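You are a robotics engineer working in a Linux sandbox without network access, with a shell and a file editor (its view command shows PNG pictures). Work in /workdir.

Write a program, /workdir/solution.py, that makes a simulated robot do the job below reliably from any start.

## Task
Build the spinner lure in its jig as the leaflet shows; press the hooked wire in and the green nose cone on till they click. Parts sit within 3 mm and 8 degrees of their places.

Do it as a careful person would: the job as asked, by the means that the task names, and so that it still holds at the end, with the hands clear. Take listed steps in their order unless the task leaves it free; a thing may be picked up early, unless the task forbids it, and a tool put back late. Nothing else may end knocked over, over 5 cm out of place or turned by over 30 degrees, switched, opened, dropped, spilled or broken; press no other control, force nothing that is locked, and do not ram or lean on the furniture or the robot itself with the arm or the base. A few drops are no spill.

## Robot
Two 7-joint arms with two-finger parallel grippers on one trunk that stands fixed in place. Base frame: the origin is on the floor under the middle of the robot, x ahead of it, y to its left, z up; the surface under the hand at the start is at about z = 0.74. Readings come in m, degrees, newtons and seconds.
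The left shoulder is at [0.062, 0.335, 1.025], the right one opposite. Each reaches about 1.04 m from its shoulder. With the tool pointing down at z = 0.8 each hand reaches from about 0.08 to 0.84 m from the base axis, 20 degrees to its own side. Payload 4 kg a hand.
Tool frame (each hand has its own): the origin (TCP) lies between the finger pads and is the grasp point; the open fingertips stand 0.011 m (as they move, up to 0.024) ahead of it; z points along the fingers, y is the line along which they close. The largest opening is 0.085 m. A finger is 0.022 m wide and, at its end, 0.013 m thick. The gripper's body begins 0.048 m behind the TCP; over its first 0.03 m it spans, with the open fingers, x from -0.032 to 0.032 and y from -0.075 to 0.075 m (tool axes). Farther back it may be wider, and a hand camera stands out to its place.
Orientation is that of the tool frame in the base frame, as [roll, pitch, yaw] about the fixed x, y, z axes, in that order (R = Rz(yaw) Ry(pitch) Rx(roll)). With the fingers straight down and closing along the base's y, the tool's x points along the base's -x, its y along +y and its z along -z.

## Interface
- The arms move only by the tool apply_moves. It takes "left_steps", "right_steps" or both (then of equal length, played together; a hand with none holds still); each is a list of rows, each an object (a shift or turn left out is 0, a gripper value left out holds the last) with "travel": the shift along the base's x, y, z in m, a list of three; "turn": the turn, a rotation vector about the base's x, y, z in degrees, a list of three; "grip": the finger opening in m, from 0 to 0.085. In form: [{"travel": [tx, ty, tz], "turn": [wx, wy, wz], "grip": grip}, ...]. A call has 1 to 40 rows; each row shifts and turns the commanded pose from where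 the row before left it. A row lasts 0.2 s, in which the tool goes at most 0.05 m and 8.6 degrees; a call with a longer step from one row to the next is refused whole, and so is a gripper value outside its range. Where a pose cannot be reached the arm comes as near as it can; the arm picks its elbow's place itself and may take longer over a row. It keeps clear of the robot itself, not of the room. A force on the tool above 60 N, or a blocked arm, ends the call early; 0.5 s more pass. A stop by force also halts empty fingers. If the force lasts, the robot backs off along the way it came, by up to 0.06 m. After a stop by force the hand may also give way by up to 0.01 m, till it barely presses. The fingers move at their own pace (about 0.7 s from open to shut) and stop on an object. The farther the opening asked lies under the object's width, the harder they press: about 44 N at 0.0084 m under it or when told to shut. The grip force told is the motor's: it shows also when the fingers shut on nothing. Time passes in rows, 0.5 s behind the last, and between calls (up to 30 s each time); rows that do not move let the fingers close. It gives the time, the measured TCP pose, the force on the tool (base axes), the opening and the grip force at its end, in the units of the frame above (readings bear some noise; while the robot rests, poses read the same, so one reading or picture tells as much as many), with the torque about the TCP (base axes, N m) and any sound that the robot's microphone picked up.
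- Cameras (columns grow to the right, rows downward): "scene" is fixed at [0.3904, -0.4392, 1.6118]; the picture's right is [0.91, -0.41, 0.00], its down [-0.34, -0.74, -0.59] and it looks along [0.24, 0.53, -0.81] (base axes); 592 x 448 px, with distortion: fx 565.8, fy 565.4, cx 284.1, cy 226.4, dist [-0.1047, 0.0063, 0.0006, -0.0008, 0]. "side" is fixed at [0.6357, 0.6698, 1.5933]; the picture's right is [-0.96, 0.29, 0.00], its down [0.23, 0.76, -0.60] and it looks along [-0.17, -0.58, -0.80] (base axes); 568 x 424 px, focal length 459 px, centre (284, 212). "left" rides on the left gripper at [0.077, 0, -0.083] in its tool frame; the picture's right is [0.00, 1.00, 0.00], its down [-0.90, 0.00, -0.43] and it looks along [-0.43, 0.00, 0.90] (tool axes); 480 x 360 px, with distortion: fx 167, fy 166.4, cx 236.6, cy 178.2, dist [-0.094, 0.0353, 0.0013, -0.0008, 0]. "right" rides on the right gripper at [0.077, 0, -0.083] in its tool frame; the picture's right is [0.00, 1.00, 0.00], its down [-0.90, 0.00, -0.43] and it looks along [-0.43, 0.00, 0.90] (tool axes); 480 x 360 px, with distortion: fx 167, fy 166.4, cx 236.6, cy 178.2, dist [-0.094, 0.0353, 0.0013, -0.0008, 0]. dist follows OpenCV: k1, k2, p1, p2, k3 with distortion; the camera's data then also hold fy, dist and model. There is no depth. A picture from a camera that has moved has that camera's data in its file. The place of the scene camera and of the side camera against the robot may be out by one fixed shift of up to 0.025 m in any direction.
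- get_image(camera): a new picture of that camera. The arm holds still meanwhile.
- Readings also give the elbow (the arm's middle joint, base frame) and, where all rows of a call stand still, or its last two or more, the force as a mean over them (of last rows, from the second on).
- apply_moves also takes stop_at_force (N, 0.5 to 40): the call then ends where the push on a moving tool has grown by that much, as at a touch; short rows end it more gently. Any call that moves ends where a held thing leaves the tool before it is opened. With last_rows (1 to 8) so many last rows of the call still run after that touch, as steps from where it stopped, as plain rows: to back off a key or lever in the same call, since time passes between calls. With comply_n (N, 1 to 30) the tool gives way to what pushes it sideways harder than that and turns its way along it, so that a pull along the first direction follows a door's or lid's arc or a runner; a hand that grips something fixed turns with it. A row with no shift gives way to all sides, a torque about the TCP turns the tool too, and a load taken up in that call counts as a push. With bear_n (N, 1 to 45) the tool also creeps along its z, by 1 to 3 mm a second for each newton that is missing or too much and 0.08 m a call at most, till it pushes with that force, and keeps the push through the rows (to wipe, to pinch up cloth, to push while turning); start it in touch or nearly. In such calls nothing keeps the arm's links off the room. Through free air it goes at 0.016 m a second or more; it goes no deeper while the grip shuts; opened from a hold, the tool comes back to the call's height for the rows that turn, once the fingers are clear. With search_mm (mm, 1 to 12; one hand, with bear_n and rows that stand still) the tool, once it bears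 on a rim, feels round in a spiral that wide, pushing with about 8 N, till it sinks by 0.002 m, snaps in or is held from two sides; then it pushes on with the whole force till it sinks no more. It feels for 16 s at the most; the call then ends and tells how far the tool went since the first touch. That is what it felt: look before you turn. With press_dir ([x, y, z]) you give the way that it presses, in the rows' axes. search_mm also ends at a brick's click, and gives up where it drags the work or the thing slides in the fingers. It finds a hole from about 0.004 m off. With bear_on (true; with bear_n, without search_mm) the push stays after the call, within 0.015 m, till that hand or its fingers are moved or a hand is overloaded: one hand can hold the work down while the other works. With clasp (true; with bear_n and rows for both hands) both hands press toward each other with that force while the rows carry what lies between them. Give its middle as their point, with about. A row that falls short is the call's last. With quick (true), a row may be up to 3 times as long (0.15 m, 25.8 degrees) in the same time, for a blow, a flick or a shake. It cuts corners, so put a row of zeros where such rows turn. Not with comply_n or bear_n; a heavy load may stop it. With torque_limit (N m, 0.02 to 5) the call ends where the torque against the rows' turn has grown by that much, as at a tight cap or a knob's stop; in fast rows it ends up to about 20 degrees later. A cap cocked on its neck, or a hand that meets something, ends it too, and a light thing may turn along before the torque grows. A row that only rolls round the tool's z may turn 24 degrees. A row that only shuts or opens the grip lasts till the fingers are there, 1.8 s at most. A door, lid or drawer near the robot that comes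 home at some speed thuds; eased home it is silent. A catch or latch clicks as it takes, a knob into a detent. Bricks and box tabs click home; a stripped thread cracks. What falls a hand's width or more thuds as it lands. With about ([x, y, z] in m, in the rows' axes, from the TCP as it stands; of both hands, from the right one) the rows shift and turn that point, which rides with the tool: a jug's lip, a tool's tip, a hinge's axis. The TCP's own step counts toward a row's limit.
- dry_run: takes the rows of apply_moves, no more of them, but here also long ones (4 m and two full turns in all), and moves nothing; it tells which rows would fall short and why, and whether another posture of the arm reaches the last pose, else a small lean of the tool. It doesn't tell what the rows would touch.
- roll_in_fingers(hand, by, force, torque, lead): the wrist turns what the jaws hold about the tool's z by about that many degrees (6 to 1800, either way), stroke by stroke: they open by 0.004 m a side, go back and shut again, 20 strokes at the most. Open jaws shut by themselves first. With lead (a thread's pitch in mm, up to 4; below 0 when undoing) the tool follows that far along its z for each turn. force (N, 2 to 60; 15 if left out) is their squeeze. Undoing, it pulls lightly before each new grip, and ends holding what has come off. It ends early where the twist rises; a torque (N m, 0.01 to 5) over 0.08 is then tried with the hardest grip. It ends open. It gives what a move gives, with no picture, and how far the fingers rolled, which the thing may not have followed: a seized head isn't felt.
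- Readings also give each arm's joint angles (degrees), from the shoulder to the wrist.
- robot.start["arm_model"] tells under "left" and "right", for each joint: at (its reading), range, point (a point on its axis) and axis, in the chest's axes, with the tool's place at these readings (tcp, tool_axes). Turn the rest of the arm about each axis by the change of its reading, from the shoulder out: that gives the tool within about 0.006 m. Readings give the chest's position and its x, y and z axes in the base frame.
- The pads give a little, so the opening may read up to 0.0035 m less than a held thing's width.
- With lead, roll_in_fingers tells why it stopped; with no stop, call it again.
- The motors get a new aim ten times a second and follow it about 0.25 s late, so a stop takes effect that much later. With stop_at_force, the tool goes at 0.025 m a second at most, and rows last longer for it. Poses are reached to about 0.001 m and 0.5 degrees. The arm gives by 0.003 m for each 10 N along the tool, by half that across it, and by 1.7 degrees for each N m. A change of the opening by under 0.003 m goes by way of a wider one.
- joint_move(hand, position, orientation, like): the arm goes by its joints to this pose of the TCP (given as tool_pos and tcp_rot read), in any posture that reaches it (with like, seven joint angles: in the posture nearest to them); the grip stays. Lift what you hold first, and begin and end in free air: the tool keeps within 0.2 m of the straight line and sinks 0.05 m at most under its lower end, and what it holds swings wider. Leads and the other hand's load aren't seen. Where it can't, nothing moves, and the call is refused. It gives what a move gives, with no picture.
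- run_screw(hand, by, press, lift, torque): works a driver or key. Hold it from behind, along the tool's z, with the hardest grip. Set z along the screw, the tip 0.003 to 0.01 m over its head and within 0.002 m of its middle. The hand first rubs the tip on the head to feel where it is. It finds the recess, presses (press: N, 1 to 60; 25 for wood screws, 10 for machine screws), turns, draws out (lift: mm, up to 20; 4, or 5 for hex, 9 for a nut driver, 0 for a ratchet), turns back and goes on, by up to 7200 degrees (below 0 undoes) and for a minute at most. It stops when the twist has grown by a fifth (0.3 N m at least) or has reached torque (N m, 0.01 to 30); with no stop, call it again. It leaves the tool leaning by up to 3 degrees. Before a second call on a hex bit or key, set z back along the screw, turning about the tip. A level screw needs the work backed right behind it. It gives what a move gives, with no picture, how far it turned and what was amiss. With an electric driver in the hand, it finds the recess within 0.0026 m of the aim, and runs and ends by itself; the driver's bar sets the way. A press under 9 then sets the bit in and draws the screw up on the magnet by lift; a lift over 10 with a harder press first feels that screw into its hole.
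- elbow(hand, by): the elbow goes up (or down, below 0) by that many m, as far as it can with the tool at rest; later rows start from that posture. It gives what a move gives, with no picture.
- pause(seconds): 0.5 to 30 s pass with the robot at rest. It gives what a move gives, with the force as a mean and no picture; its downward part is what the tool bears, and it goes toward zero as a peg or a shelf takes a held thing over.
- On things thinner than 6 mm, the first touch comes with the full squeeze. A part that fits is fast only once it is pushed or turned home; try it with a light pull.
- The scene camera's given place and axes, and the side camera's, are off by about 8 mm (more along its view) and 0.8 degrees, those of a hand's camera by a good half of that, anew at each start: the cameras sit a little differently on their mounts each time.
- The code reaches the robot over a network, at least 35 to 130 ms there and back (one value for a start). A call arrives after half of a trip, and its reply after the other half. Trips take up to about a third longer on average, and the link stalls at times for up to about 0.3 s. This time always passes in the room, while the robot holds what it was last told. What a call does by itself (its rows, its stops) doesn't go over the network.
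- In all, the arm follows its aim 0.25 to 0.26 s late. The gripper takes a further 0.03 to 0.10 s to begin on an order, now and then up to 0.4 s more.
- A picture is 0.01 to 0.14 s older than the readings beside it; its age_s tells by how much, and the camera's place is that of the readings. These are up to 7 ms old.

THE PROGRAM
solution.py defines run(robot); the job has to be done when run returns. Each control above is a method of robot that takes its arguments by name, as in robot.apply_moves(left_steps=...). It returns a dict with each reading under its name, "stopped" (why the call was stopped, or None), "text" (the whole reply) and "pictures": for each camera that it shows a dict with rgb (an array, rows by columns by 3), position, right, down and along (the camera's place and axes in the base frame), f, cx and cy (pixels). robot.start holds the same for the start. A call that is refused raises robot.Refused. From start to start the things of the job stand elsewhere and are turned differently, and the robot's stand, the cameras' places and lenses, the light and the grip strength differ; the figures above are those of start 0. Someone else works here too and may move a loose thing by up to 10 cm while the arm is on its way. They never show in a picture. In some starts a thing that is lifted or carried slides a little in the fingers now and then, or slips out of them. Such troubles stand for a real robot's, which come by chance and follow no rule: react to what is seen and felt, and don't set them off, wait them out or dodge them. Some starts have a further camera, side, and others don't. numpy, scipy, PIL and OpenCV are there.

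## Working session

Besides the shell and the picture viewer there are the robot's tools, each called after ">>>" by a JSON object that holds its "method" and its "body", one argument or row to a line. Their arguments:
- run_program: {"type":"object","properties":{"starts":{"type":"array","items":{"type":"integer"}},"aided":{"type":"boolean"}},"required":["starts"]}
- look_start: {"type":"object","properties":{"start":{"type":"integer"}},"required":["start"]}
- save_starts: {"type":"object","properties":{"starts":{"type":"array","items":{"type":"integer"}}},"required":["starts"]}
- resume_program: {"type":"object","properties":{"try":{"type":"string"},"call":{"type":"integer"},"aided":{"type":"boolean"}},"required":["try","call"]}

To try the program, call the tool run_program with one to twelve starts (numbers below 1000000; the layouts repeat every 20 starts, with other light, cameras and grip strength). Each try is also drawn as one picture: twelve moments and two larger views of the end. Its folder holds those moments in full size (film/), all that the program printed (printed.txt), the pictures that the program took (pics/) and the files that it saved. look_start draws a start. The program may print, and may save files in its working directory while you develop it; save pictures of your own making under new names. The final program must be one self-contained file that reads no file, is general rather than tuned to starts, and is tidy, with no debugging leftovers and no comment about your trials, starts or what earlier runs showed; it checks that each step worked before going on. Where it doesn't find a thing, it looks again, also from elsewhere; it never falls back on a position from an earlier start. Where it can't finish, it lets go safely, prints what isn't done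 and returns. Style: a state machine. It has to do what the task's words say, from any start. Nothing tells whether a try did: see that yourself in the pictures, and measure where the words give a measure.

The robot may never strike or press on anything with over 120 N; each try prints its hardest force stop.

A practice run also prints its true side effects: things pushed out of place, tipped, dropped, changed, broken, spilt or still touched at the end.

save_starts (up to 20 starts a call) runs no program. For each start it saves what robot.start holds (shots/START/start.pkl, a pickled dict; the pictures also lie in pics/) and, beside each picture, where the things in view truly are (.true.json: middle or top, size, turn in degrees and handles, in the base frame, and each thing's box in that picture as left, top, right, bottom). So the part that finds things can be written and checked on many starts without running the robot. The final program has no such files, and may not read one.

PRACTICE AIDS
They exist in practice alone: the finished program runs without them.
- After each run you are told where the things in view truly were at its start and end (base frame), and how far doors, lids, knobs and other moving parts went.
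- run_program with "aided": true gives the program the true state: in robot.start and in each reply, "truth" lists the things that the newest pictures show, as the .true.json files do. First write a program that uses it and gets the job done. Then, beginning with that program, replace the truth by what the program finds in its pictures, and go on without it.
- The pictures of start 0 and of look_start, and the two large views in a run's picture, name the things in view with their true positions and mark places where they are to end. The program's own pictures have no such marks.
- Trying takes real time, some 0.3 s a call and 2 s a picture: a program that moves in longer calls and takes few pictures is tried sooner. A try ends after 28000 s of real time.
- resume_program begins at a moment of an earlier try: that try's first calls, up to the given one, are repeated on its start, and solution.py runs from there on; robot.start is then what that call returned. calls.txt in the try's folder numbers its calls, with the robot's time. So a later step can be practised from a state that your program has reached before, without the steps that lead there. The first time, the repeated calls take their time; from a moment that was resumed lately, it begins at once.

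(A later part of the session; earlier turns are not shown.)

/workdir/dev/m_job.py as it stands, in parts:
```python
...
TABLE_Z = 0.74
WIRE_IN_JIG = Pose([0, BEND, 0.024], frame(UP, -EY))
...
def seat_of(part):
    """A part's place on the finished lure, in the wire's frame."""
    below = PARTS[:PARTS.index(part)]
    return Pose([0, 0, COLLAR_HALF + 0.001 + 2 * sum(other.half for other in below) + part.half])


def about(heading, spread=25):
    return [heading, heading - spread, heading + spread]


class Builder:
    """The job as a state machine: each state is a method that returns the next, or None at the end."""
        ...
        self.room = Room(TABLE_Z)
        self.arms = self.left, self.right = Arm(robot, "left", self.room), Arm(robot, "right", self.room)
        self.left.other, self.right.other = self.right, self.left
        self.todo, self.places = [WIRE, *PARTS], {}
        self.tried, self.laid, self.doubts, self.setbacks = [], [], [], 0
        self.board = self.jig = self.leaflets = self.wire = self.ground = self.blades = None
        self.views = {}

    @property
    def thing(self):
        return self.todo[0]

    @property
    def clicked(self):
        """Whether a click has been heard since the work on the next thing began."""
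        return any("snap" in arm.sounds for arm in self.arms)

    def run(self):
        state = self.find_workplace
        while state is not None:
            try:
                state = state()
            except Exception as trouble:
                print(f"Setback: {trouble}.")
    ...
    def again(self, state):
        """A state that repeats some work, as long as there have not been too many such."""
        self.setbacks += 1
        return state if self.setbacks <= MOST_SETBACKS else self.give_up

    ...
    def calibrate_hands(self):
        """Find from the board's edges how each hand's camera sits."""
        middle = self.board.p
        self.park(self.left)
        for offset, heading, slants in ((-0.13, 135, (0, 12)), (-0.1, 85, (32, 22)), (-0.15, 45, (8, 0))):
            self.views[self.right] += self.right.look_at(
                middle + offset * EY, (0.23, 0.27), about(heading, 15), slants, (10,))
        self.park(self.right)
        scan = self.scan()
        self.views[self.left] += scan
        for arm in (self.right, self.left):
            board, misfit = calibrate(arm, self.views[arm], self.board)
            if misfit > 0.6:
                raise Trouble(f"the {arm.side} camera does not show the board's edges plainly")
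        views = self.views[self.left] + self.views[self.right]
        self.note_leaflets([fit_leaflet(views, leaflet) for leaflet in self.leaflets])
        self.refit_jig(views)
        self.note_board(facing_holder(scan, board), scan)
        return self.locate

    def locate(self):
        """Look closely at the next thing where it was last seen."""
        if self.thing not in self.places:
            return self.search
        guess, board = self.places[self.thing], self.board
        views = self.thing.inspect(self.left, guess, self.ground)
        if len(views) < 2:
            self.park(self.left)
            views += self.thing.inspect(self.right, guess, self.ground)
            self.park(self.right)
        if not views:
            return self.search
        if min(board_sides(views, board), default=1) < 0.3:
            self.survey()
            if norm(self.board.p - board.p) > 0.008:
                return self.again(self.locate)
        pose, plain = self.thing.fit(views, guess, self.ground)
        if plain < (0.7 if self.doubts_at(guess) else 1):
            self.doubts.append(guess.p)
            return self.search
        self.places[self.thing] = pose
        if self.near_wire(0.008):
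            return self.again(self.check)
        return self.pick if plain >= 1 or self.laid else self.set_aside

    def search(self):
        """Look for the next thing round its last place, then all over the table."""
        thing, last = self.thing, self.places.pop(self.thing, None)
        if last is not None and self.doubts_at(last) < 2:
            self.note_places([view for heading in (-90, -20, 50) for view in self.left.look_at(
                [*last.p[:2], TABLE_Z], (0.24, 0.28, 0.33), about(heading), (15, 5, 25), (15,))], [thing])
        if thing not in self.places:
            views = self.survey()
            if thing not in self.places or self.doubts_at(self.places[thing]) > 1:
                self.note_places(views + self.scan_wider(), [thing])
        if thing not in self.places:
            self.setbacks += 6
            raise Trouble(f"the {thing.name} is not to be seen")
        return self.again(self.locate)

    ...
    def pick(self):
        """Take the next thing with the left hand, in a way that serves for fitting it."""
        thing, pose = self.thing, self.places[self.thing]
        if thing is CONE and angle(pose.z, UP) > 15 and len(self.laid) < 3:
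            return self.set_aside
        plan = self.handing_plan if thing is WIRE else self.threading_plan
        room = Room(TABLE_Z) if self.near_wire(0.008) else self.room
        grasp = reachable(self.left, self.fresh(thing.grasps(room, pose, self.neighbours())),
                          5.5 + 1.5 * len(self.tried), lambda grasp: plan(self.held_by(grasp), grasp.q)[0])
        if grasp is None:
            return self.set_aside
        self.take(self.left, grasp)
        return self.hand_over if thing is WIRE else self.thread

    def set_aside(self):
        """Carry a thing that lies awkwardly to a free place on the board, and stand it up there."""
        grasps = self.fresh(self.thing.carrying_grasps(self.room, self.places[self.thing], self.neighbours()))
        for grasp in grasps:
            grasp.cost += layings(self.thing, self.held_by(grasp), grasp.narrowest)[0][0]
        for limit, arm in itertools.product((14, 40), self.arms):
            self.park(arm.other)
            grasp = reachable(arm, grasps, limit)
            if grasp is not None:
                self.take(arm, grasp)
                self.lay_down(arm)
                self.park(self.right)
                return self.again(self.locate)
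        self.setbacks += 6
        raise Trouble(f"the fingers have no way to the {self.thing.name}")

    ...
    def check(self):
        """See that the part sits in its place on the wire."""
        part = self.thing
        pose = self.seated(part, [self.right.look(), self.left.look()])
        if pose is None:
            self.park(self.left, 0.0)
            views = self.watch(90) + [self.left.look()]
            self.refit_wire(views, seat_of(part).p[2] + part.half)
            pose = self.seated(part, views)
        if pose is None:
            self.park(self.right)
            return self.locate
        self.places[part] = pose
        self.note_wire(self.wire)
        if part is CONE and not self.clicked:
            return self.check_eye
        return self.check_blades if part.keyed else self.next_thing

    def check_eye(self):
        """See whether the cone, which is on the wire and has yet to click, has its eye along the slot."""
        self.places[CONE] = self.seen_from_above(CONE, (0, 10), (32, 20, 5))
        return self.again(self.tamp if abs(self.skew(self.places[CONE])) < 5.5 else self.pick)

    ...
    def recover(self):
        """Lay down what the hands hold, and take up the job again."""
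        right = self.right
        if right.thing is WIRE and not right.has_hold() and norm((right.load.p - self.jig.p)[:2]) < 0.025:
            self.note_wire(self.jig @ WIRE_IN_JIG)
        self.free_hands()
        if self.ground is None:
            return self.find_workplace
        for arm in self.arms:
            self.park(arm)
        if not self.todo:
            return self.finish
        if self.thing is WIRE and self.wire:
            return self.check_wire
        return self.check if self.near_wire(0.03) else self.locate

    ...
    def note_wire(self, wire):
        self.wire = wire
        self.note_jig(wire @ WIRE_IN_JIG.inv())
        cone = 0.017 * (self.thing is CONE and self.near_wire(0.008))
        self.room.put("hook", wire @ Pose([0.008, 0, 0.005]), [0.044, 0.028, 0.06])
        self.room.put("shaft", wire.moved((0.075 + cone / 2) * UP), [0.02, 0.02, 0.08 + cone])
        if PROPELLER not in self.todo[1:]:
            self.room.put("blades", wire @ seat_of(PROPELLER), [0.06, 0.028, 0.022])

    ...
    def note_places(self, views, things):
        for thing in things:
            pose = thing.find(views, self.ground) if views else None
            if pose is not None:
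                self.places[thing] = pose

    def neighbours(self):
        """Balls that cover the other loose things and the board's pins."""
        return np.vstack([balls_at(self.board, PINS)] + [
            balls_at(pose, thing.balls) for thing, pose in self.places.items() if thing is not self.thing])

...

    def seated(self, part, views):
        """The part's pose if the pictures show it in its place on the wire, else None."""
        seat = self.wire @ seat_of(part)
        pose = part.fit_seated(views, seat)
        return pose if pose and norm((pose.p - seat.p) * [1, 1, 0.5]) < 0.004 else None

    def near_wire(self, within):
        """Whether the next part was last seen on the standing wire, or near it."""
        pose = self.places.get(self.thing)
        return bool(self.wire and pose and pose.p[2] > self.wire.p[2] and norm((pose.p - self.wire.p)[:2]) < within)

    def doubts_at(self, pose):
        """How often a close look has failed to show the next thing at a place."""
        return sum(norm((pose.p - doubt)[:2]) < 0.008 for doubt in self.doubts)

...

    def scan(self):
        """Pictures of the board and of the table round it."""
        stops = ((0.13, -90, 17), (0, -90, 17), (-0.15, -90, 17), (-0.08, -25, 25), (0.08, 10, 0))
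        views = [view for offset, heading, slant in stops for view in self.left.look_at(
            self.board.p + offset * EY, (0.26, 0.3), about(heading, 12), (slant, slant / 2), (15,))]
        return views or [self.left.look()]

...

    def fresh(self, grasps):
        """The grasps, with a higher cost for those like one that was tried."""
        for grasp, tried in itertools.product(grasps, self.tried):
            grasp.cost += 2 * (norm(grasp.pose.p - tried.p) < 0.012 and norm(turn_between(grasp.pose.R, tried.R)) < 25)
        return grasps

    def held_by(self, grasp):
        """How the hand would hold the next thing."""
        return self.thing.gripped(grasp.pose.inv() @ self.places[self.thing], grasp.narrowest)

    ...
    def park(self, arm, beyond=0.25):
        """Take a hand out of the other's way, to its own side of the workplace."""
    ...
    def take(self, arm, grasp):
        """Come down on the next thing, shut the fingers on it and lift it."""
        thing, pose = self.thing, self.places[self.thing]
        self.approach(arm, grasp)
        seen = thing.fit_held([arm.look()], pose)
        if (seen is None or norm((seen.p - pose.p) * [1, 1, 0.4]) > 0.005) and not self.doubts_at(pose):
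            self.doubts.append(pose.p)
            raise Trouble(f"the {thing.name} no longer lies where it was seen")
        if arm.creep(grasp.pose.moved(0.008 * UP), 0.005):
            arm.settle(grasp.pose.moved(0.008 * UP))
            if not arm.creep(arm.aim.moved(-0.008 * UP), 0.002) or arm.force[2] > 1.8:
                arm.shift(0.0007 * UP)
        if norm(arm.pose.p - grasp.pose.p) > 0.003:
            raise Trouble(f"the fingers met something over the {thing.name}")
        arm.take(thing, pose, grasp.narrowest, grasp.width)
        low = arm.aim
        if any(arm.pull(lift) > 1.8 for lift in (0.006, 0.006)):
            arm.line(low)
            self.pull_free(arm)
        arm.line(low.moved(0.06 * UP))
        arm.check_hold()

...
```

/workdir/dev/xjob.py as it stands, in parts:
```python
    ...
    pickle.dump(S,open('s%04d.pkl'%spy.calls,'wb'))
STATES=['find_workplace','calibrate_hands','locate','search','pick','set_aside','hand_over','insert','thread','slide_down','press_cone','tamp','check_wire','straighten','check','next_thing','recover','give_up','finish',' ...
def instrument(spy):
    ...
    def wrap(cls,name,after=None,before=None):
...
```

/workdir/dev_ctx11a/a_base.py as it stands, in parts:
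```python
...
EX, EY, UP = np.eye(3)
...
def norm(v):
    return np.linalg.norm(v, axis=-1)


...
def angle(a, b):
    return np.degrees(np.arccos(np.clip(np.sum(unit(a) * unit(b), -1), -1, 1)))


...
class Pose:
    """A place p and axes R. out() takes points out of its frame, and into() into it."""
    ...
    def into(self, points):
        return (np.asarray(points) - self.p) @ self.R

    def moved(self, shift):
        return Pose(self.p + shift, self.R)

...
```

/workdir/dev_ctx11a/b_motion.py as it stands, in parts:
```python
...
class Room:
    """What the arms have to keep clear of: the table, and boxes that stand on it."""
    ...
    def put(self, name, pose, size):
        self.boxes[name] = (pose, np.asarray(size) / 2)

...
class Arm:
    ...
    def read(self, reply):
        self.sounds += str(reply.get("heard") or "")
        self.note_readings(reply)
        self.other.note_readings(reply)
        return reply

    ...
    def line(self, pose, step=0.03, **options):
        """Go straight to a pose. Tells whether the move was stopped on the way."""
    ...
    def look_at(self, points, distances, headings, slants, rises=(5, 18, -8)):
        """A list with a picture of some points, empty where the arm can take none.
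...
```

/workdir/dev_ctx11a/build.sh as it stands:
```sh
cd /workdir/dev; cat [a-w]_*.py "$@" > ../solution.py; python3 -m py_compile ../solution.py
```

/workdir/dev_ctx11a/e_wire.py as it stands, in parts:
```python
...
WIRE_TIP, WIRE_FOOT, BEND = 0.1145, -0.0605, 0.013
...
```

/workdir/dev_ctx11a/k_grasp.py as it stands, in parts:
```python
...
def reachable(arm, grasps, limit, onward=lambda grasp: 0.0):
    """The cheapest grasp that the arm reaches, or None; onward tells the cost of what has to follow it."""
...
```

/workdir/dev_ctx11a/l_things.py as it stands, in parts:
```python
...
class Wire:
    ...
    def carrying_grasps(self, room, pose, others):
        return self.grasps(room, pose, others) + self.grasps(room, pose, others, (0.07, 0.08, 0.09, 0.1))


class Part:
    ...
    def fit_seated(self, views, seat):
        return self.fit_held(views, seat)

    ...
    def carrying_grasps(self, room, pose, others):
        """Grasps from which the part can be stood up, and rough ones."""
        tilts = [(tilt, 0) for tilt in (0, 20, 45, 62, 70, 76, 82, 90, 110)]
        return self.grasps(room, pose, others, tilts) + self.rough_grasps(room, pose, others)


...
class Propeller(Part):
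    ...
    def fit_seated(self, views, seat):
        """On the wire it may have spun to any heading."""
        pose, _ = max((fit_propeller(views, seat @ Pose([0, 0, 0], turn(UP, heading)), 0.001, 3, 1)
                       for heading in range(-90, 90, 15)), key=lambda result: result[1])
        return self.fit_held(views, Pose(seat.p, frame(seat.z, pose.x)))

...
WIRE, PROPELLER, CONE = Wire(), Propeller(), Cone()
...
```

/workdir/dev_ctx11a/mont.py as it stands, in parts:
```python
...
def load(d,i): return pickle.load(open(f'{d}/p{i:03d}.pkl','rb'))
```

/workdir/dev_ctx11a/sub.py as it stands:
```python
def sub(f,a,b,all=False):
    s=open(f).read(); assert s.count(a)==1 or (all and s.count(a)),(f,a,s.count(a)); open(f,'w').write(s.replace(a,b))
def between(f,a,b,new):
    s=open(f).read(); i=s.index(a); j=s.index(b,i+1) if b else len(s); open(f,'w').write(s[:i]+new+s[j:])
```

```bash
cd /workdir/dev; python3 - <<'EOF'
exec(open('/workdir/dev/sub.py').read())
f='m_job.py'
sub(f,'''            self.park(self.right)
        if not views:
            return self.search
''','''            self.park(self.right)
        views = views or self.look_round(guess)
        if not views:
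            return self.search
''')
sub(f,'''        if self.near_wire(0.008):
            return self.again(self.check)
        return self.pick if''','''        if self.on_wire:
            return self.again(self.accept if self.in_seat(self.thing, pose) else self.pick)
        return self.pick if''')
sub(f,'''            self.note_places([view for heading in (-90, -20, 50) for view in self.left.look_at(
                [*last.p[:2], TABLE_Z], (0.24, 0.28, 0.33), about(heading), (15, 5, 25), (15,))], [thing])
''','''            self.note_places(self.look_round(last), [thing])
''')
sub(f,'''    def scan(self):''','''    def look_round(self, pose):
        """Pictures from three sides of the table round a place."""
        return [view for heading in (-90, -20, 50) for view in self.left.look_at(
            [*pose.p[:2], TABLE_Z], (0.24, 0.28, 0.33), about(heading), (15, 5, 25), (15,))]

    def scan(self):''')
sub(f,'''        if thing is CONE and angle(pose.z, UP) > 15 and len(self.laid) < 3:''','''        if thing is CONE and angle(pose.z, UP) > 15 and len(self.laid) < 3 and not self.on_wire:''')
sub(f,'''        room = Room(TABLE_Z) if self.near_wire(0.008) else self.room
        grasp = reachable(self.left, self.fresh(thing.grasps(room, pose, self.neighbours())),
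                          5.5 + 1.5 * len(self.tried), lambda grasp: plan(self.held_by(grasp), grasp.q)[0])
''','''        grasp = reachable(self.left, self.weighed(thing.grasps), 5.5 + 1.5 * len(self.tried),
                          lambda grasp: plan(self.held_by(grasp), grasp.q)[0])
''')
sub(f,'''        grasps = self.fresh(self.thing.carrying_grasps(self.room, self.places[self.thing], self.neighbours()))
''','''        grasps = self.weighed(self.thing.carrying_grasps)
''')
sub(f,'''    def fresh(self, grasps):
        """The grasps, with a higher cost for those like one that was tried."""
''','''    def weighed(self, maker):
        """The grasps that a maker gives for the next thing, with a higher cost for those like one that was tried."""
        grasps = maker(Room(TABLE_Z) if self.on_wire else self.room, self.places[self.thing], self.neighbours())
''')
sub(f,'''        self.places[part] = pose
        self.note_wire(self.wire)
        if part is CONE and not self.clicked:
            return self.check_eye
        return self.check_blades if part.keyed else self.next_thing
''','''        self.places[part] = pose
        return self.accept

    def accept(self):
        """Go on from a part that has been seen in its place, to what else must be true of it."""
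        self.note_wire(self.wire)
        if self.thing is CONE and not self.clicked:
            return self.check_eye
        return self.check_blades if self.thing.keyed else self.next_thing
''')
sub(f,'return self.check if self.near_wire(0.03) else self.locate','return self.check if self.on_wire else self.locate')
sub(f,'(self.thing is CONE and self.near_wire(0.008))','(self.thing is CONE and self.on_wire)')
between(f,'    def seated(self','    def doubts_at','''    def in_seat(self, part, pose):
        """Whether a pose is the part's place on the wire."""
        return norm((pose.p - (self.wire @ seat_of(part)).p) * [1, 1, 0.5]) < 0.004

    def seated(self, part, views):
        """The part's pose if the pictures show it in its place on the wire, else None."""
        pose = part.fit_seated(views, self.wire @ seat_of(part))
        return pose if pose and self.in_seat(part, pose) else None

''')
sub(f,'''    @property
    def clicked(self):''','''    @property
    def on_wire(self):
        """Whether the next part was last seen on the standing wire, or over it."""
        pose = self.places.get(self.thing)
        return bool(self.wire and pose and pose.p[2] > self.wire.p[2] and norm((pose.p - self.wire.p)[:2]) < 0.03)

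    @property
    def clicked(self):''')
sub(f,'''        arm.line(low.moved(0.06 * UP))
''','''        to_tip = WIRE_TIP - self.wire.into(pose.p)[2] if self.on_wire else 0
        arm.line(low.moved(max(0.06, to_tip + 0.03) * UP))
''')
sub('xjob.py',"'check_blades','check_eye']","'check_blades','check_eye','accept']")
EOF
grep -n "near_wire\|fresh(" *.py; cat > xperch.py <<'EOF'
_run=run
def run(robot):
    s=pickle.load(open('/workdir/shots/211/start.pkl','rb')); r=robot.pause(seconds=.5); st=dict(s); st.update(r); st['truth']=r.get('truth') or []; robot.start=st
    _run(robot)
def INJECT(spy,wrap):
    def fw(b,r): b.todo=[CONE]; b.note_wire(b.jig@WIRE_IN_JIG); b.room.put('shaft',b.wire.moved(.085*UP),[.04,.04,.11])
    wrap(Builder,'find_workplace',fw)
    ch=Builder.calibrate_hands
    def ch2(b): ch(b); b.note_wire(b.jig@WIRE_IN_JIG); b.places[CONE]=b.wire@Pose((WIRE_TIP+.008)*UP); return b.check
    Builder.calibrate_hands=ch2
EOF
sh build.sh xdev.py xjob.py xperch.py; sed -n 598,634p ../runs/045_start211/calls.txt | tr '\n' ';'
```

```text
598 1056.7 s joint_move;599 1056.7 s get_image;600 1056.8 s get_image;601 1058.7 s apply_moves;602 1059.4 s apply_moves;603 1060.2 s apply_moves;604 1061.0 s apply_moves;605 1071.8 s apply_moves;606 1072.6 s apply_moves;607 1073.7 s apply_moves;608 1075.5 s apply_moves;609 1081.5 s joint_move;610 1084.4 s joint_move;611 1084.5 s get_image;612 1084.5 s get_image;613 1087.8 s joint_move;614 1090.5 s joint_move;615 1090.6 s get_image;616 1093.4 s joint_move;617 1093.5 s get_image;618 1093.5 s get_image;619 1096.4 s joint_move;620 1097.8 s apply_moves;621 1102.9 s joint_move;622 1102.9 s get_image;623 1106.5 s joint_move;624 1106.5 s get_image;625 1111.6 s joint_move;626 1111.6 s get_image;627 1111.9 s get_image;628 1112.0 s get_image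;629 1118.1 s joint_move;630 1119.5 s joint_move;631 1122.6 s joint_move;632 1125.8 s joint_move;633 1128.8 s joint_move;634 1131.8 s joint_move;
```

>>> {"method": "save_starts", "body": {
  "starts": [211]
}}

```text
shots/211: start.pkl, pics/000_scene.true.json, pics/000_right.true.json, pics/000_left.true.json, pics/000_side.true.json
```

>>> {"method": "resume_program", "body": {
  "try": "045_start211",
  "call": 610,
  "aided": true
}}

```text
start 211: the program ran to its end; ended at 1887 s after 465 calls; force stops 0; side effects: none; picture: runs/048_start211/film.png
truly, at the start (base frame, m): lure skirt middle [0.593, 0.201, 0.753], turned -179.0 degrees; brass lure body middle [0.28, 0.266, 0.754], turned 154.0 degrees; red bead middle [0.351, 0.178, 0.757], turned 11.0 degrees; lure propeller middle [0.52, 0.124, 0.756], turned 168.0 degrees; yellow bead middle [0.522, -0.028, 0.748], turned 69.0 degrees; hooked wire middle [0.408, -0.016, 0.748], turned 111.0 degrees; nose cone middle [0.391, 0.055, 0.763], turned 36.0 degrees; lure jig middle [0.41, -0.215, 0.766], turned -90.0 degrees; lure parts board middle [0.42, 0.145, 0.761], turned -90.0 degrees; lure leaflet middle [0.758, 0.029, 0.873], turned -79.0 degrees
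truly, at the end (base frame, m): lure skirt middle [0.527, 0.038, 0.762], turned 126.0 degrees; brass lure body middle [0.41, -0.2, 0.838], turned -27.0 degrees; red bead middle [0.462, 0.197, 0.756], turned 167.0 degrees; lure propeller middle [0.528, 0.116, 0.756], turned 161.0 degrees; yellow bead middle [0.526, -0.053, 0.746], turned -77.0 degrees; hooked wire middle [0.411, -0.211, 0.843], turned -90.0 degrees; nose cone middle [0.411, -0.2, 0.935], turned 93.0 degrees; lure jig middle [0.411, -0.213, 0.766], turned -89.0 degrees; yellow beaded hook middle [0.327, -0.508, 0.756], turned -82.0 degrees; lure parts board middle [0.424, 0.133, 0.761], turned -90.0 degrees; yellow rig braid middle [0.34, -0.613, 0.75]; rig parts board middle [0.42, -0.625, 0.747], turned -90.0 degrees; lure leaflet middle [0.758, 0.029, 0.873], turned -79.0 degrees; yellow lead weight middle [0.346, -0.697, 0.757], turned -104.0 degrees
Setback: the nose cone has left the left hand.
Setback: the propeller is not to be seen on the wire.
Setback: the propeller is not to be seen on the wire.
Setback: the propeller is not to be seen on the wire.
Setback: the propeller is not to be seen on the wire.
Setback: the propeller is not to be seen on the wire.
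Setback: the propeller is not to be seen on the wire.
Setback: the propeller is not to be seen on the wire.
Setback: the propeller is not to be seen on the wire.
Setback: the propeller is not to be seen on the wire.
Setback: the propeller is not to be seen on the wire.
Setback: the propeller is not to be seen on the wire.
Setback: the propeller is not to be seen on the wire.
Setback: the propeller is not to be seen on the wire.
Setback: the propeller is not to be seen on the wire.
Setback: the propeller is not to be seen on the wire.
Setback: the propeller is not to be seen on the wire.
Setback: the propeller is not to be seen on the wire.
Setback: the propeller is not to be seen on the wire.
Not done: fitting the nose cone.
```

```bash
cd /workdir/runs; cut -c1-200 047*/log.txt
```

```text
cut: '047*/log.txt': No such file or directory
```

```bash
cd /workdir/runs; ls -d 04[6-9]*; cut -c1-200 048*/log.txt | head -50; cat ../dev/xinj2.py; grep -l "^thread:nose" 044*/log.txt; grep "^thread:nose\|^locate:nose" 044*/log.txt
```

```text
046_start205
048_start211
find_workplace:hooked wire c0 p0 t1110 cpu1
  board [1.  3.2 0. ] 0.0 jig [0.7 0.2 0. ] 0.9 leaflets [array([0.81, 0.04, 0.83])]
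calibrate_hands:nose cone c6 p4 t1114 cpu4
  jig(12) [ 0.2 -0.4  0. ] -0.6
  places(5) nose None
  board [0.2 0.6 0. ] -0.3 holder [0.061 0.101 0.017] [7, 5]
check:nose cone c29 p12 t1158 cpu6
    unseen nose cone
  seated None None None
  shaft 3 [ 1.  -0.2  0. ] dir 0.8 tilt 0.0 roll -0
    unseen nose cone
  seated None None None
locate:nose cone c39 p17 t1177 cpu7
  at [-119.8   54.7  190.5] tilt 0/90 yaw 76 search
search:nose cone c43 p19 t1186 cpu8
  places(3) nose [-0.5 -2.6  1.5] tilt 73/90 yaw 3
locate:nose cone c50 p22 t1201 cpu8
  at [ 0.8 -2.8  0.2] tilt 90/90 yaw -1 pick
pick:nose cone c59 p25 t1230 cpu10
set_aside:nose cone c59 p25 t1230 cpu10
  grasp l cost 2.6 open 31/15 head -80 tilt 55 [-7.   0.2 18.6]
  gap 14.7 [-1.2  0.  -0.5]
  pull -0.1
  pull 0.3
  laid [-2.7 -0.4  1.1] tilt 11/0 yaw 25 lean 11
locate:nose cone c85 p26 t1284 cpu13
  at [-0.  -0.  -0.5] tilt 0/0 yaw 0 pick
pick:nose cone c91 p28 t1294 cpu14
  grasp l cost 0.1 open 31/15 head -154 tilt 38 [-5.3  0.  17.3]
  gap 15.1 [ 0.  -0.1 -0.6]
  pull -0.0
  pull -0.0
thread:nose cone c106 p29 t1319 cpu15
  !! the nose cone has left the left hand
recover:nose cone c114 p29 t1330 cpu15
check:nose cone c117 p29 t1339 cpu15
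    unseen nose cone
  seated None None None
  shaft 3 [ 0.6 -0.2  0. ] dir 0.8 tilt 0.0 roll -0
    unseen nose cone
  seated None None None
locate:nose cone c126 p34 t1351 cpu16
  at [  13.2 -125.6  205.7] tilt 0/0 yaw 19 search
search:nose cone c131 p36 t1361 cpu17
  places(5) nose [-0.6  1.8  1.7] tilt 14/0 yaw -72
locate:nose cone c141 p41 t1377 cpu18
  at [ 0.2  0.5 -0.5] tilt 0/0 yaw 0 pick
pick:nose cone c146 p43 t1385 cpu19
  grasp l cost 0.0 open 31/15 head -119 tilt 38 [-5.1  0.  17.1]
  gap 14.7 [ 0.7  0.  -0.3]
def INJECT(spy,wrap):
    n=int(os.getcwd().split('start')[-1]) if 'start' in os.getcwd() else 0; done=[]; kind=n%4
    def drop(b):
        if not done and b.thing is CONE:
            done.append(1); log('  INJECT drop'); a=b.left
            a.line(Pose(a.load.p,turn(a.pose.y,-25))@a.aim.moved(-a.load.p)); a.grip(0.03); a.grip(0)
    if kind==0: wrap(Builder,'thread',None,drop)
    else:
        pc=Builder.press_cone
        def press_cone(b):
            if done: return pc(b)
            done.append(1); by={1:-50,2:22,3:0}[kind]; log('  INJECT skew',by); a=b.left; c=a.load
            if by:
                a.line(Pose(c.p,turn(UP,by))@a.aim.moved(-c.p))
            b.let_go_at_wire(); return b.check
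        Builder.press_cone=press_cone
    nt=Builder.next_thing
    def next_thing(b):
        r=nt(b)
        if b.todo: b.todo[:]=[CONE]
        return r
    Builder.next_thing=next_thing
    Builder.check_blades=lambda b:b.next_thing
044_start179/log.txt
044_start181/log.txt
044_start185/log.txt
044_start191/log.txt
044_start192/log.txt
044_start195/log.txt
044_start179/log.txt:locate:nose cone c346 p68 t566 cpu29
044_start179/log.txt:thread:nose cone c367 p71 t597 cpu30
044_start181/log.txt:locate:nose cone c348 p62 t586 cpu26
044_start181/log.txt:thread:nose cone c368 p65 t620 cpu27
044_start185/log.txt:locate:nose cone c429 p80 t750 cpu34
044_start185/log.txt:thread:nose cone c444 p83 t776 cpu35
044_start191/log.txt:locate:nose cone c446 p85 t802 cpu37
044_start191/log.txt:thread:nose cone c465 p88 t830 cpu39
044_start192/log.txt:locate:nose cone c382 p72 t632 cpu38
044_start192/log.txt:thread:nose cone c403 p75 t662 cpu40
044_start195/log.txt:locate:nose cone c438 p86 t742 cpu34
044_start195/log.txt:thread:nose cone c460 p89 t777 cpu36
044_start195/log.txt:locate:nose cone c480 p94 t810 cpu37
044_start195/log.txt:locate:nose cone c496 p99 t842 cpu38
044_start195/log.txt:thread:nose cone c515 p102 t878 cpu40
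044_start195/log.txt:locate:nose cone c535 p107 t908 cpu41
044_start195/log.txt:locate:nose cone c551 p114 t937 cpu43
044_start195/log.txt:locate:nose cone c585 p118 t996 cpu48
044_start195/log.txt:thread:nose cone c603 p121 t1022 cpu50
```

```bash
cd /workdir/dev; ls -la; cat build.sh; cat xinj2.py; cat xperch.py; cat xjob.py; awk 'length>120' [a-w]_*.py
```

```text
total 304
drwxr-xr-x  2 agent agent  4096 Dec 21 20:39 .
drwxr-xr-x 18 agent agent  4096 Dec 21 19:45 ..
-rw-r--r--  1 agent agent  3778 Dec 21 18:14 a_base.py
-rw-r--r--  1 agent agent 24515 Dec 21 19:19 b_motion.py
-rw-r--r--  1 agent agent    92 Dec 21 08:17 build.sh
-rw-r--r--  1 agent agent  9329 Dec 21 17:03 c_view.py
-rw-r--r--  1 agent agent 14334 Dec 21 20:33 d_fixed.py
-rw-r--r--  1 agent agent  1624 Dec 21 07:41 e1.py
-rw-r--r--  1 agent agent  1501 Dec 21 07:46 e2.py
-rw-r--r--  1 agent agent  1099 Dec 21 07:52 e3.py
-rw-r--r--  1 agent agent  1133 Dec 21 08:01 e4.py
-rw-r--r--  1 agent agent  4278 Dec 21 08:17 e5.py
-rw-r--r--  1 agent agent  3255 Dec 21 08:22 e6.py
-rw-r--r--  1 agent agent   967 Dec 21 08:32 e7.py
-rw-r--r--  1 agent agent   944 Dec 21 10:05 e8.py
-rw-r--r--  1 agent agent  1357 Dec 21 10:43 e9.py
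-rw-r--r--  1 agent agent 11162 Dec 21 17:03 e_wire.py
-rw-r--r--  1 agent agent  7539 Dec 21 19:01 f_parts.py
-rw-r--r--  1 agent agent  5548 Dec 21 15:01 g_propeller.py
-rw-r--r--  1 agent agent   400 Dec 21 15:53 judge.py
-rw-r--r--  1 agent agent  4924 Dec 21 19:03 k_grasp.py
-rw-r--r--  1 agent agent 15007 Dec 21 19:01 l_things.py
-rw-r--r--  1 agent agent 34528 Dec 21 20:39 m_job.py
-rw-r--r--  1 agent agent   922 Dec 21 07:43 mont.py
-rw-r--r--  1 agent agent   338 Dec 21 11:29 odd.sh
-rw-r--r--  1 agent agent  5127 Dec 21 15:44 off.py
-rw-r--r--  1 agent agent   840 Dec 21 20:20 pj.py.txt
-rw-r--r--  1 agent agent   275 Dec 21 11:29 sub.py
-rw-r--r--  1 agent agent   961 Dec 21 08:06 t1.py.txt
-rw-r--r--  1 agent agent  2785 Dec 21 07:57 t_cal.py.txt
-rw-r--r--  1 agent agent   445 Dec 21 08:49 t_prop.txt
-rw-r--r--  1 agent agent   527 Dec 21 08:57 t_round.txt
-rw-r--r--  1 agent agent   650 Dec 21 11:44 t_time.txt
-rw-r--r--  1 agent agent   512 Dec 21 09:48 t_w.txt
-rw-r--r--  1 agent agent  1218 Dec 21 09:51 t_w2.txt
-rw-r--r--  1 agent agent   429 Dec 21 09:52 t_w3.txt
-rw-r--r--  1 agent agent  6871 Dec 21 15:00 xdev.py
-rw-r--r--  1 agent agent   897 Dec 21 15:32 xinj.py
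-rw-r--r--  1 agent agent   951 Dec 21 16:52 xinj2.py
-rw-r--r--  1 agent agent  7641 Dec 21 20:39 xjob.py
-rw-r--r--  1 agent agent  3932 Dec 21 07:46 xlib.py
-rw-r--r--  1 agent agent   566 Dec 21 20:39 xperch.py
-rw-r--r--  1 agent agent   574 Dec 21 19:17 xpull.py
-rw-r--r--  1 agent agent    74 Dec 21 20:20 xshort.py
-rw-r--r--  1 agent agent   112 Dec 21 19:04 xstop.py
-rw-r--r--  1 agent agent   366 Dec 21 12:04 xtest.py
cd /workdir/dev; cat [a-w]_*.py "$@" > ../solution.py; python3 -m py_compile ../solution.py
def INJECT(spy,wrap):
    n=int(os.getcwd().split('start')[-1]) if 'start' in os.getcwd() else 0; done=[]; kind=n%4
    def drop(b):
        if not done and b.thing is CONE:
            done.append(1); log('  INJECT drop'); a=b.left
            a.line(Pose(a.load.p,turn(a.pose.y,-25))@a.aim.moved(-a.load.p)); a.grip(0.03); a.grip(0)
    if kind==0: wrap(Builder,'thread',None,drop)
    else:
        pc=Builder.press_cone
        def press_cone(b):
            if done: return pc(b)
            done.append(1); by={1:-50,2:22,3:0}[kind]; log('  INJECT skew',by); a=b.left; c=a.load
            if by:
                a.line(Pose(c.p,turn(UP,by))@a.aim.moved(-c.p))
            b.let_go_at_wire(); return b.check
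        Builder.press_cone=press_cone
    nt=Builder.next_thing
    def next_thing(b):
        r=nt(b)
        if b.todo: b.todo[:]=[CONE]
        return r
    Builder.next_thing=next_thing
    Builder.check_blades=lambda b:b.next_thing
_run=run
def run(robot):
    s=pickle.load(open('/workdir/shots/211/start.pkl','rb')); r=robot.pause(seconds=.5); st=dict(s); st.update(r); st['truth']=r.get('truth') or []; robot.start=st
    _run(robot)
def INJECT(spy,wrap):
    def fw(b,r): b.todo=[CONE]; b.note_wire(b.jig@WIRE_IN_JIG); b.room.put('shaft',b.wire.moved(.085*UP),[.04,.04,.11])
    wrap(Builder,'find_workplace',fw)
    ch=Builder.calibrate_hands
    def ch2(b): ch(b); b.note_wire(b.jig@WIRE_IN_JIG); b.places[CONE]=b.wire@Pose((WIRE_TIP+.008)*UP); return b.check
    Builder.calibrate_hands=ch2
TRUTHNAME={WIRE:'hooked wire',**dict(zip(PARTS,NAMES))}
THINGS=[WIRE,*PARTS]
def terr(spy,thing,P):
    T=spy.truth; n=TRUTHNAME[thing]
    if P is None: return 'None'
    if n not in T: return str(np.round(P.p*1000))+' tilt %.0f'%angle(P.z,UP)
    if thing is WIRE: return wire_error(P,T[n])
    if n=='lure propeller': return prop_error(P,T)
    e=part_error(P,T,n)
    if n=='nose cone': e+=' yaw %.0f'%((heading_of(P.x)-T[n]['yaw']+90)%180-90)
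    return e
def pk(o):
    if isinstance(o,Pose): return ('Pose',o.p,o.R)
    if any(o is t for t in THINGS): return ('Thing',[o is t for t in THINGS].index(True))
    if isinstance(o,dict): return ('dict',[(pk(k),pk(v)) for k,v in o.items()])
    if isinstance(o,(list,tuple)): return ('list',[pk(v) for v in o])
    if isinstance(o,set): return ('set',[pk(v) for v in o])
    if isinstance(o,Ground): return ('Ground',{k:v for k,v in o.__dict__.items() if k not in('jig','board')})
    return ('raw',o)
def unpk(o):
    k=o[0]
    if k=='Pose': return Pose(o[1],o[2])
    if k=='Thing': return THINGS[o[1]]
    if k=='dict': return {unpk(a):unpk(b) for a,b in o[1]}
    if k=='list': return [unpk(v) for v in o[1]]
    if k=='set': return {unpk(v) for v in o[1]}
    if k=='Ground': g=Ground.__new__(Ground); g.__dict__.update(o[1]); return g
    return o[1]
SKIP=('find_workplace','room','arms','left','right','views')
def snapshot(b,name,spy):
    S={'state':name,'b':pk({k:v for k,v in b.__dict__.items() if k not in SKIP}),'room':pk([b.room.boxes,b.room.screens]),
       'arms':[pk({k:getattr(a,k) for k in('thing','held','width','lens','aim','dropped','sounds')}) for a in b.arms],'truth':spy.truth,
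       'read':{a:v for a,v in spy.last.items() if a not in('pictures','arm_model','text','truth')},'n':spy.n}
    pickle.dump(S,open('s%04d.pkl'%spy.calls,'wb'))
STATES=['find_workplace','calibrate_hands','locate','search','pick','set_aside','hand_over','insert','thread','slide_down','press_cone','tamp','check_wire','straighten','check','next_thing','recover','give_up','finish','check_blades','check_eye','accept']
def instrument(spy):
    T=spy.truth
    def wrap(cls,name,after=None,before=None):
        if not hasattr(cls,name): return
        f=getattr(cls,name)
        def g(self,*a,**k):
            if before: before(self,*a,**k)
            r=f(self,*a,**k)
            if after: after(self,r,*a,**k)
            return r
        g.__name__=name; setattr(cls,name,g)
    def wrapstate(name):
        if not hasattr(Builder,name): return
        f=getattr(Builder,name)
        def g(self):
            spy.tag=name+':'+(self.thing.name if self.todo else ''); snapshot(self,name,spy)
            log('%s c%d p%d t%.0f cpu%.0f'%(spy.tag,spy.calls,spy.n,spy.last['time'],_time.process_time()))
            try: return f(self)
            except Trouble as e: log('  !!',e); raise
            except Exception:
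                import traceback; log('  !! Error',traceback.format_exc()); raise
        g.__name__=name; setattr(Builder,name,g)
    for s in STATES: wrapstate(s)
    def fw(b,r):
        if 'lure jig' in T: log('  board',flat_error(b.board,truth_board(T)),'jig',flat_error(b.jig,truth_jig(T)),'leaflets',[np.round(p.p,2) for p,_ in b.room.screens.values()])
    wrap(Builder,'find_workplace',fw)
    def ch(b,r):
        if 'lure jig' in T: log('  board',flat_error(b.board,truth_board(T)),'holder',np.round(truth_board(T).into(b.room.boxes['holder'][0].p),3),[len(v) for v in b.views.values()])
    wrap(Builder,'calibrate_hands',ch)
    wrap(Builder,'note_places',lambda b,r,views,things:log('  places(%d)'%len(views),' | '.join(t.name[:4]+' '+terr(spy,t,b.places.get(t)) for t in things)))
    wrap(Builder,'locate',lambda b,r:log('  at',terr(spy,b.thing,b.places.get(b.thing)),r.__name__))
    def tk(b,a,g):
        P=b.places[b.thing]; log('  grasp',a.side[0],'cost %.1f open %.0f/%.0f head %.0f tilt %.0f'%(g.cost,g.opening*1000,g.width*1000,heading_of(g.pose.x),angle(g.pose.z,-UP)),np.round(g.pose.into(P.p)*1000,1))
    wrap(Builder,'take',None,tk)
    wrap(Builder,'refit_load',lambda b,r,arm,views,*x:log('  load(%d)'%len(views),terr(spy,arm.thing,r),'moved',np.round((arm.held.p-spy.held.p)*1000,1),np.round(turn_between(spy.held.R,arm.held.R)),'gap %.1f'%(arm.gap*1000)),lambda b,arm,views,*x:setattr(spy,'held',arm.held))
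    wrap(Builder,'refit_jig',lambda b,r,views:'lure jig' in T and log('  jig(%d)'%len(views),flat_error(b.jig,truth_jig(T))))
    wrap(Builder,'refit_wire',lambda b,r,views,bare:log('  shaft',len(views),terr(spy,WIRE,b.wire)))
    def ln(a,r,pose,step=.03,**k):
        if r or spy.last.get('heard'): log('   ',a.side[0],'stop' if r else '',spy.last.get('heard') or '','short %.1f'%(1000*norm(pose.p-a.pose.p)),'F',a.force,'load',None if a.thing is None else np.round(a.load.p*1000,1),(spy.last['stopped'] or '')[8:90] if 'force on the tool changed' not in (spy.last['stopped'] or '') else '')
    wrap(Arm,'line',ln)
    wrap(Arm,'look_at',lambda a,r,*x,**k:r or log('    no view',a.side,np.round(np.atleast_2d(x[0])[0],3),np.round(list(x[2])[:3])))
    wrap(Arm,'feel_down',lambda a,r:log('    felt',np.round(a.load.p*1000,1),a.force,a.robot.felt))
    wrap(Builder,'lay_down',lambda b,r,arm:log('  laid',terr(spy,spy.laid,b.places[spy.laid]),'lean %.0f'%angle(b.places[spy.laid].z,UP)),lambda b,arm:setattr(spy,'laid',arm.thing))
    wrap(Arm,'pull',lambda a,r,l:log('  pull %.1f'%r))
    wrap(Builder,'pull_free',lambda b,r,arm:log('  freed',arm.force,arm.gap,T.get('lure parts board')))
    wrap(Arm,'grip',lambda a,r,o:o==0 and log('  gap %.1f'%(a.gap*1000),a.force))
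    for c in (Wire,Part,Propeller): wrap(c,'fit_held',lambda t,r,*x:r is None and log('    unseen',t.name))
    wrap(Builder,'press',lambda b,r,arm,most:log('  pressed',r,np.round(arm.load.p*1000,1),spy.last[arm.side+'_grasp_force']))
    wrap(Builder,'seated',lambda b,r,part,views:log('  seated',terr(spy,part,r),r and part.keyed and 'skew %.1f true %s'%(b.skew(r),T.get(TRUTHNAME[part],{}).get('yaw')),r and np.round((b.wire@seat_of(part)).into(r.p)*1000,1)))
    wrap(Builder,'skew',lambda b,r,P:spy.tag.startswith('press_cone') and log('  skew %.1f true'%r,T.get('nose cone',{}).get('yaw'),T.get('lure jig',{}).get('yaw')))
    wrap(Builder,'check_eye',lambda b,r:log('  eye ->',r.__name__))
    def nt(b):
        n=TRUTHNAME[b.thing]
        if n in T: log('  TRUE',T[n]['centre'],T[n]['yaw'],T[n]['tilt'],'jig',T['lure jig']['centre'][:2],T['lure jig']['yaw'])
    wrap(Builder,'next_thing',None,nt)
    if INJECT: INJECT(spy,wrap)
INJECT=None
RESUME=None
def run(robot):
    import traceback
    if RESUME:
        d='/workdir/runs/%s/'%RESUME[0]; S=pickle.load(open(d+'s%04d.pkl'%RESUME[1],'rb')); s=pickle.load(open(d+'start.pkl','rb'))
        r=robot.pause(seconds=.5); st=dict(s); st.update(r); st['truth']=list(S['truth'].values()); robot.start=st
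    pickle.dump({k:v for k,v in robot.start.items() if k!='truth'},open('start.pkl','wb'))
    spy=Spy(robot); instrument(spy); b=Builder(spy)
    if RESUME:
        spy.calls=RESUME[1]+1; b.__dict__.update(unpk(S['b'])); b.room.boxes,b.room.screens=unpk(S['room'])
        for a,A in zip(b.arms,S['arms']):
            a.__dict__.update(unpk(A)); g=a.gap; a.gap=WIDEST; a.open_view=View(s['pictures'][a.side],a); a.gap=g
        if b.ground: b.ground.board,b.ground.jig,b.ground.doubts=b.board,b.jig,b.doubts
        b.find_workplace=getattr(b,RESUME[2] if len(RESUME)>2 else S['state'])
    try: b.run()
    except Exception: log(traceback.format_exc()); raise
    log('END t%.0f calls %d pics %d'%(spy.last['time'],spy.calls,spy.n),{k:(v[0],round(v[1])) for k,v in spy.wall.items()})
```

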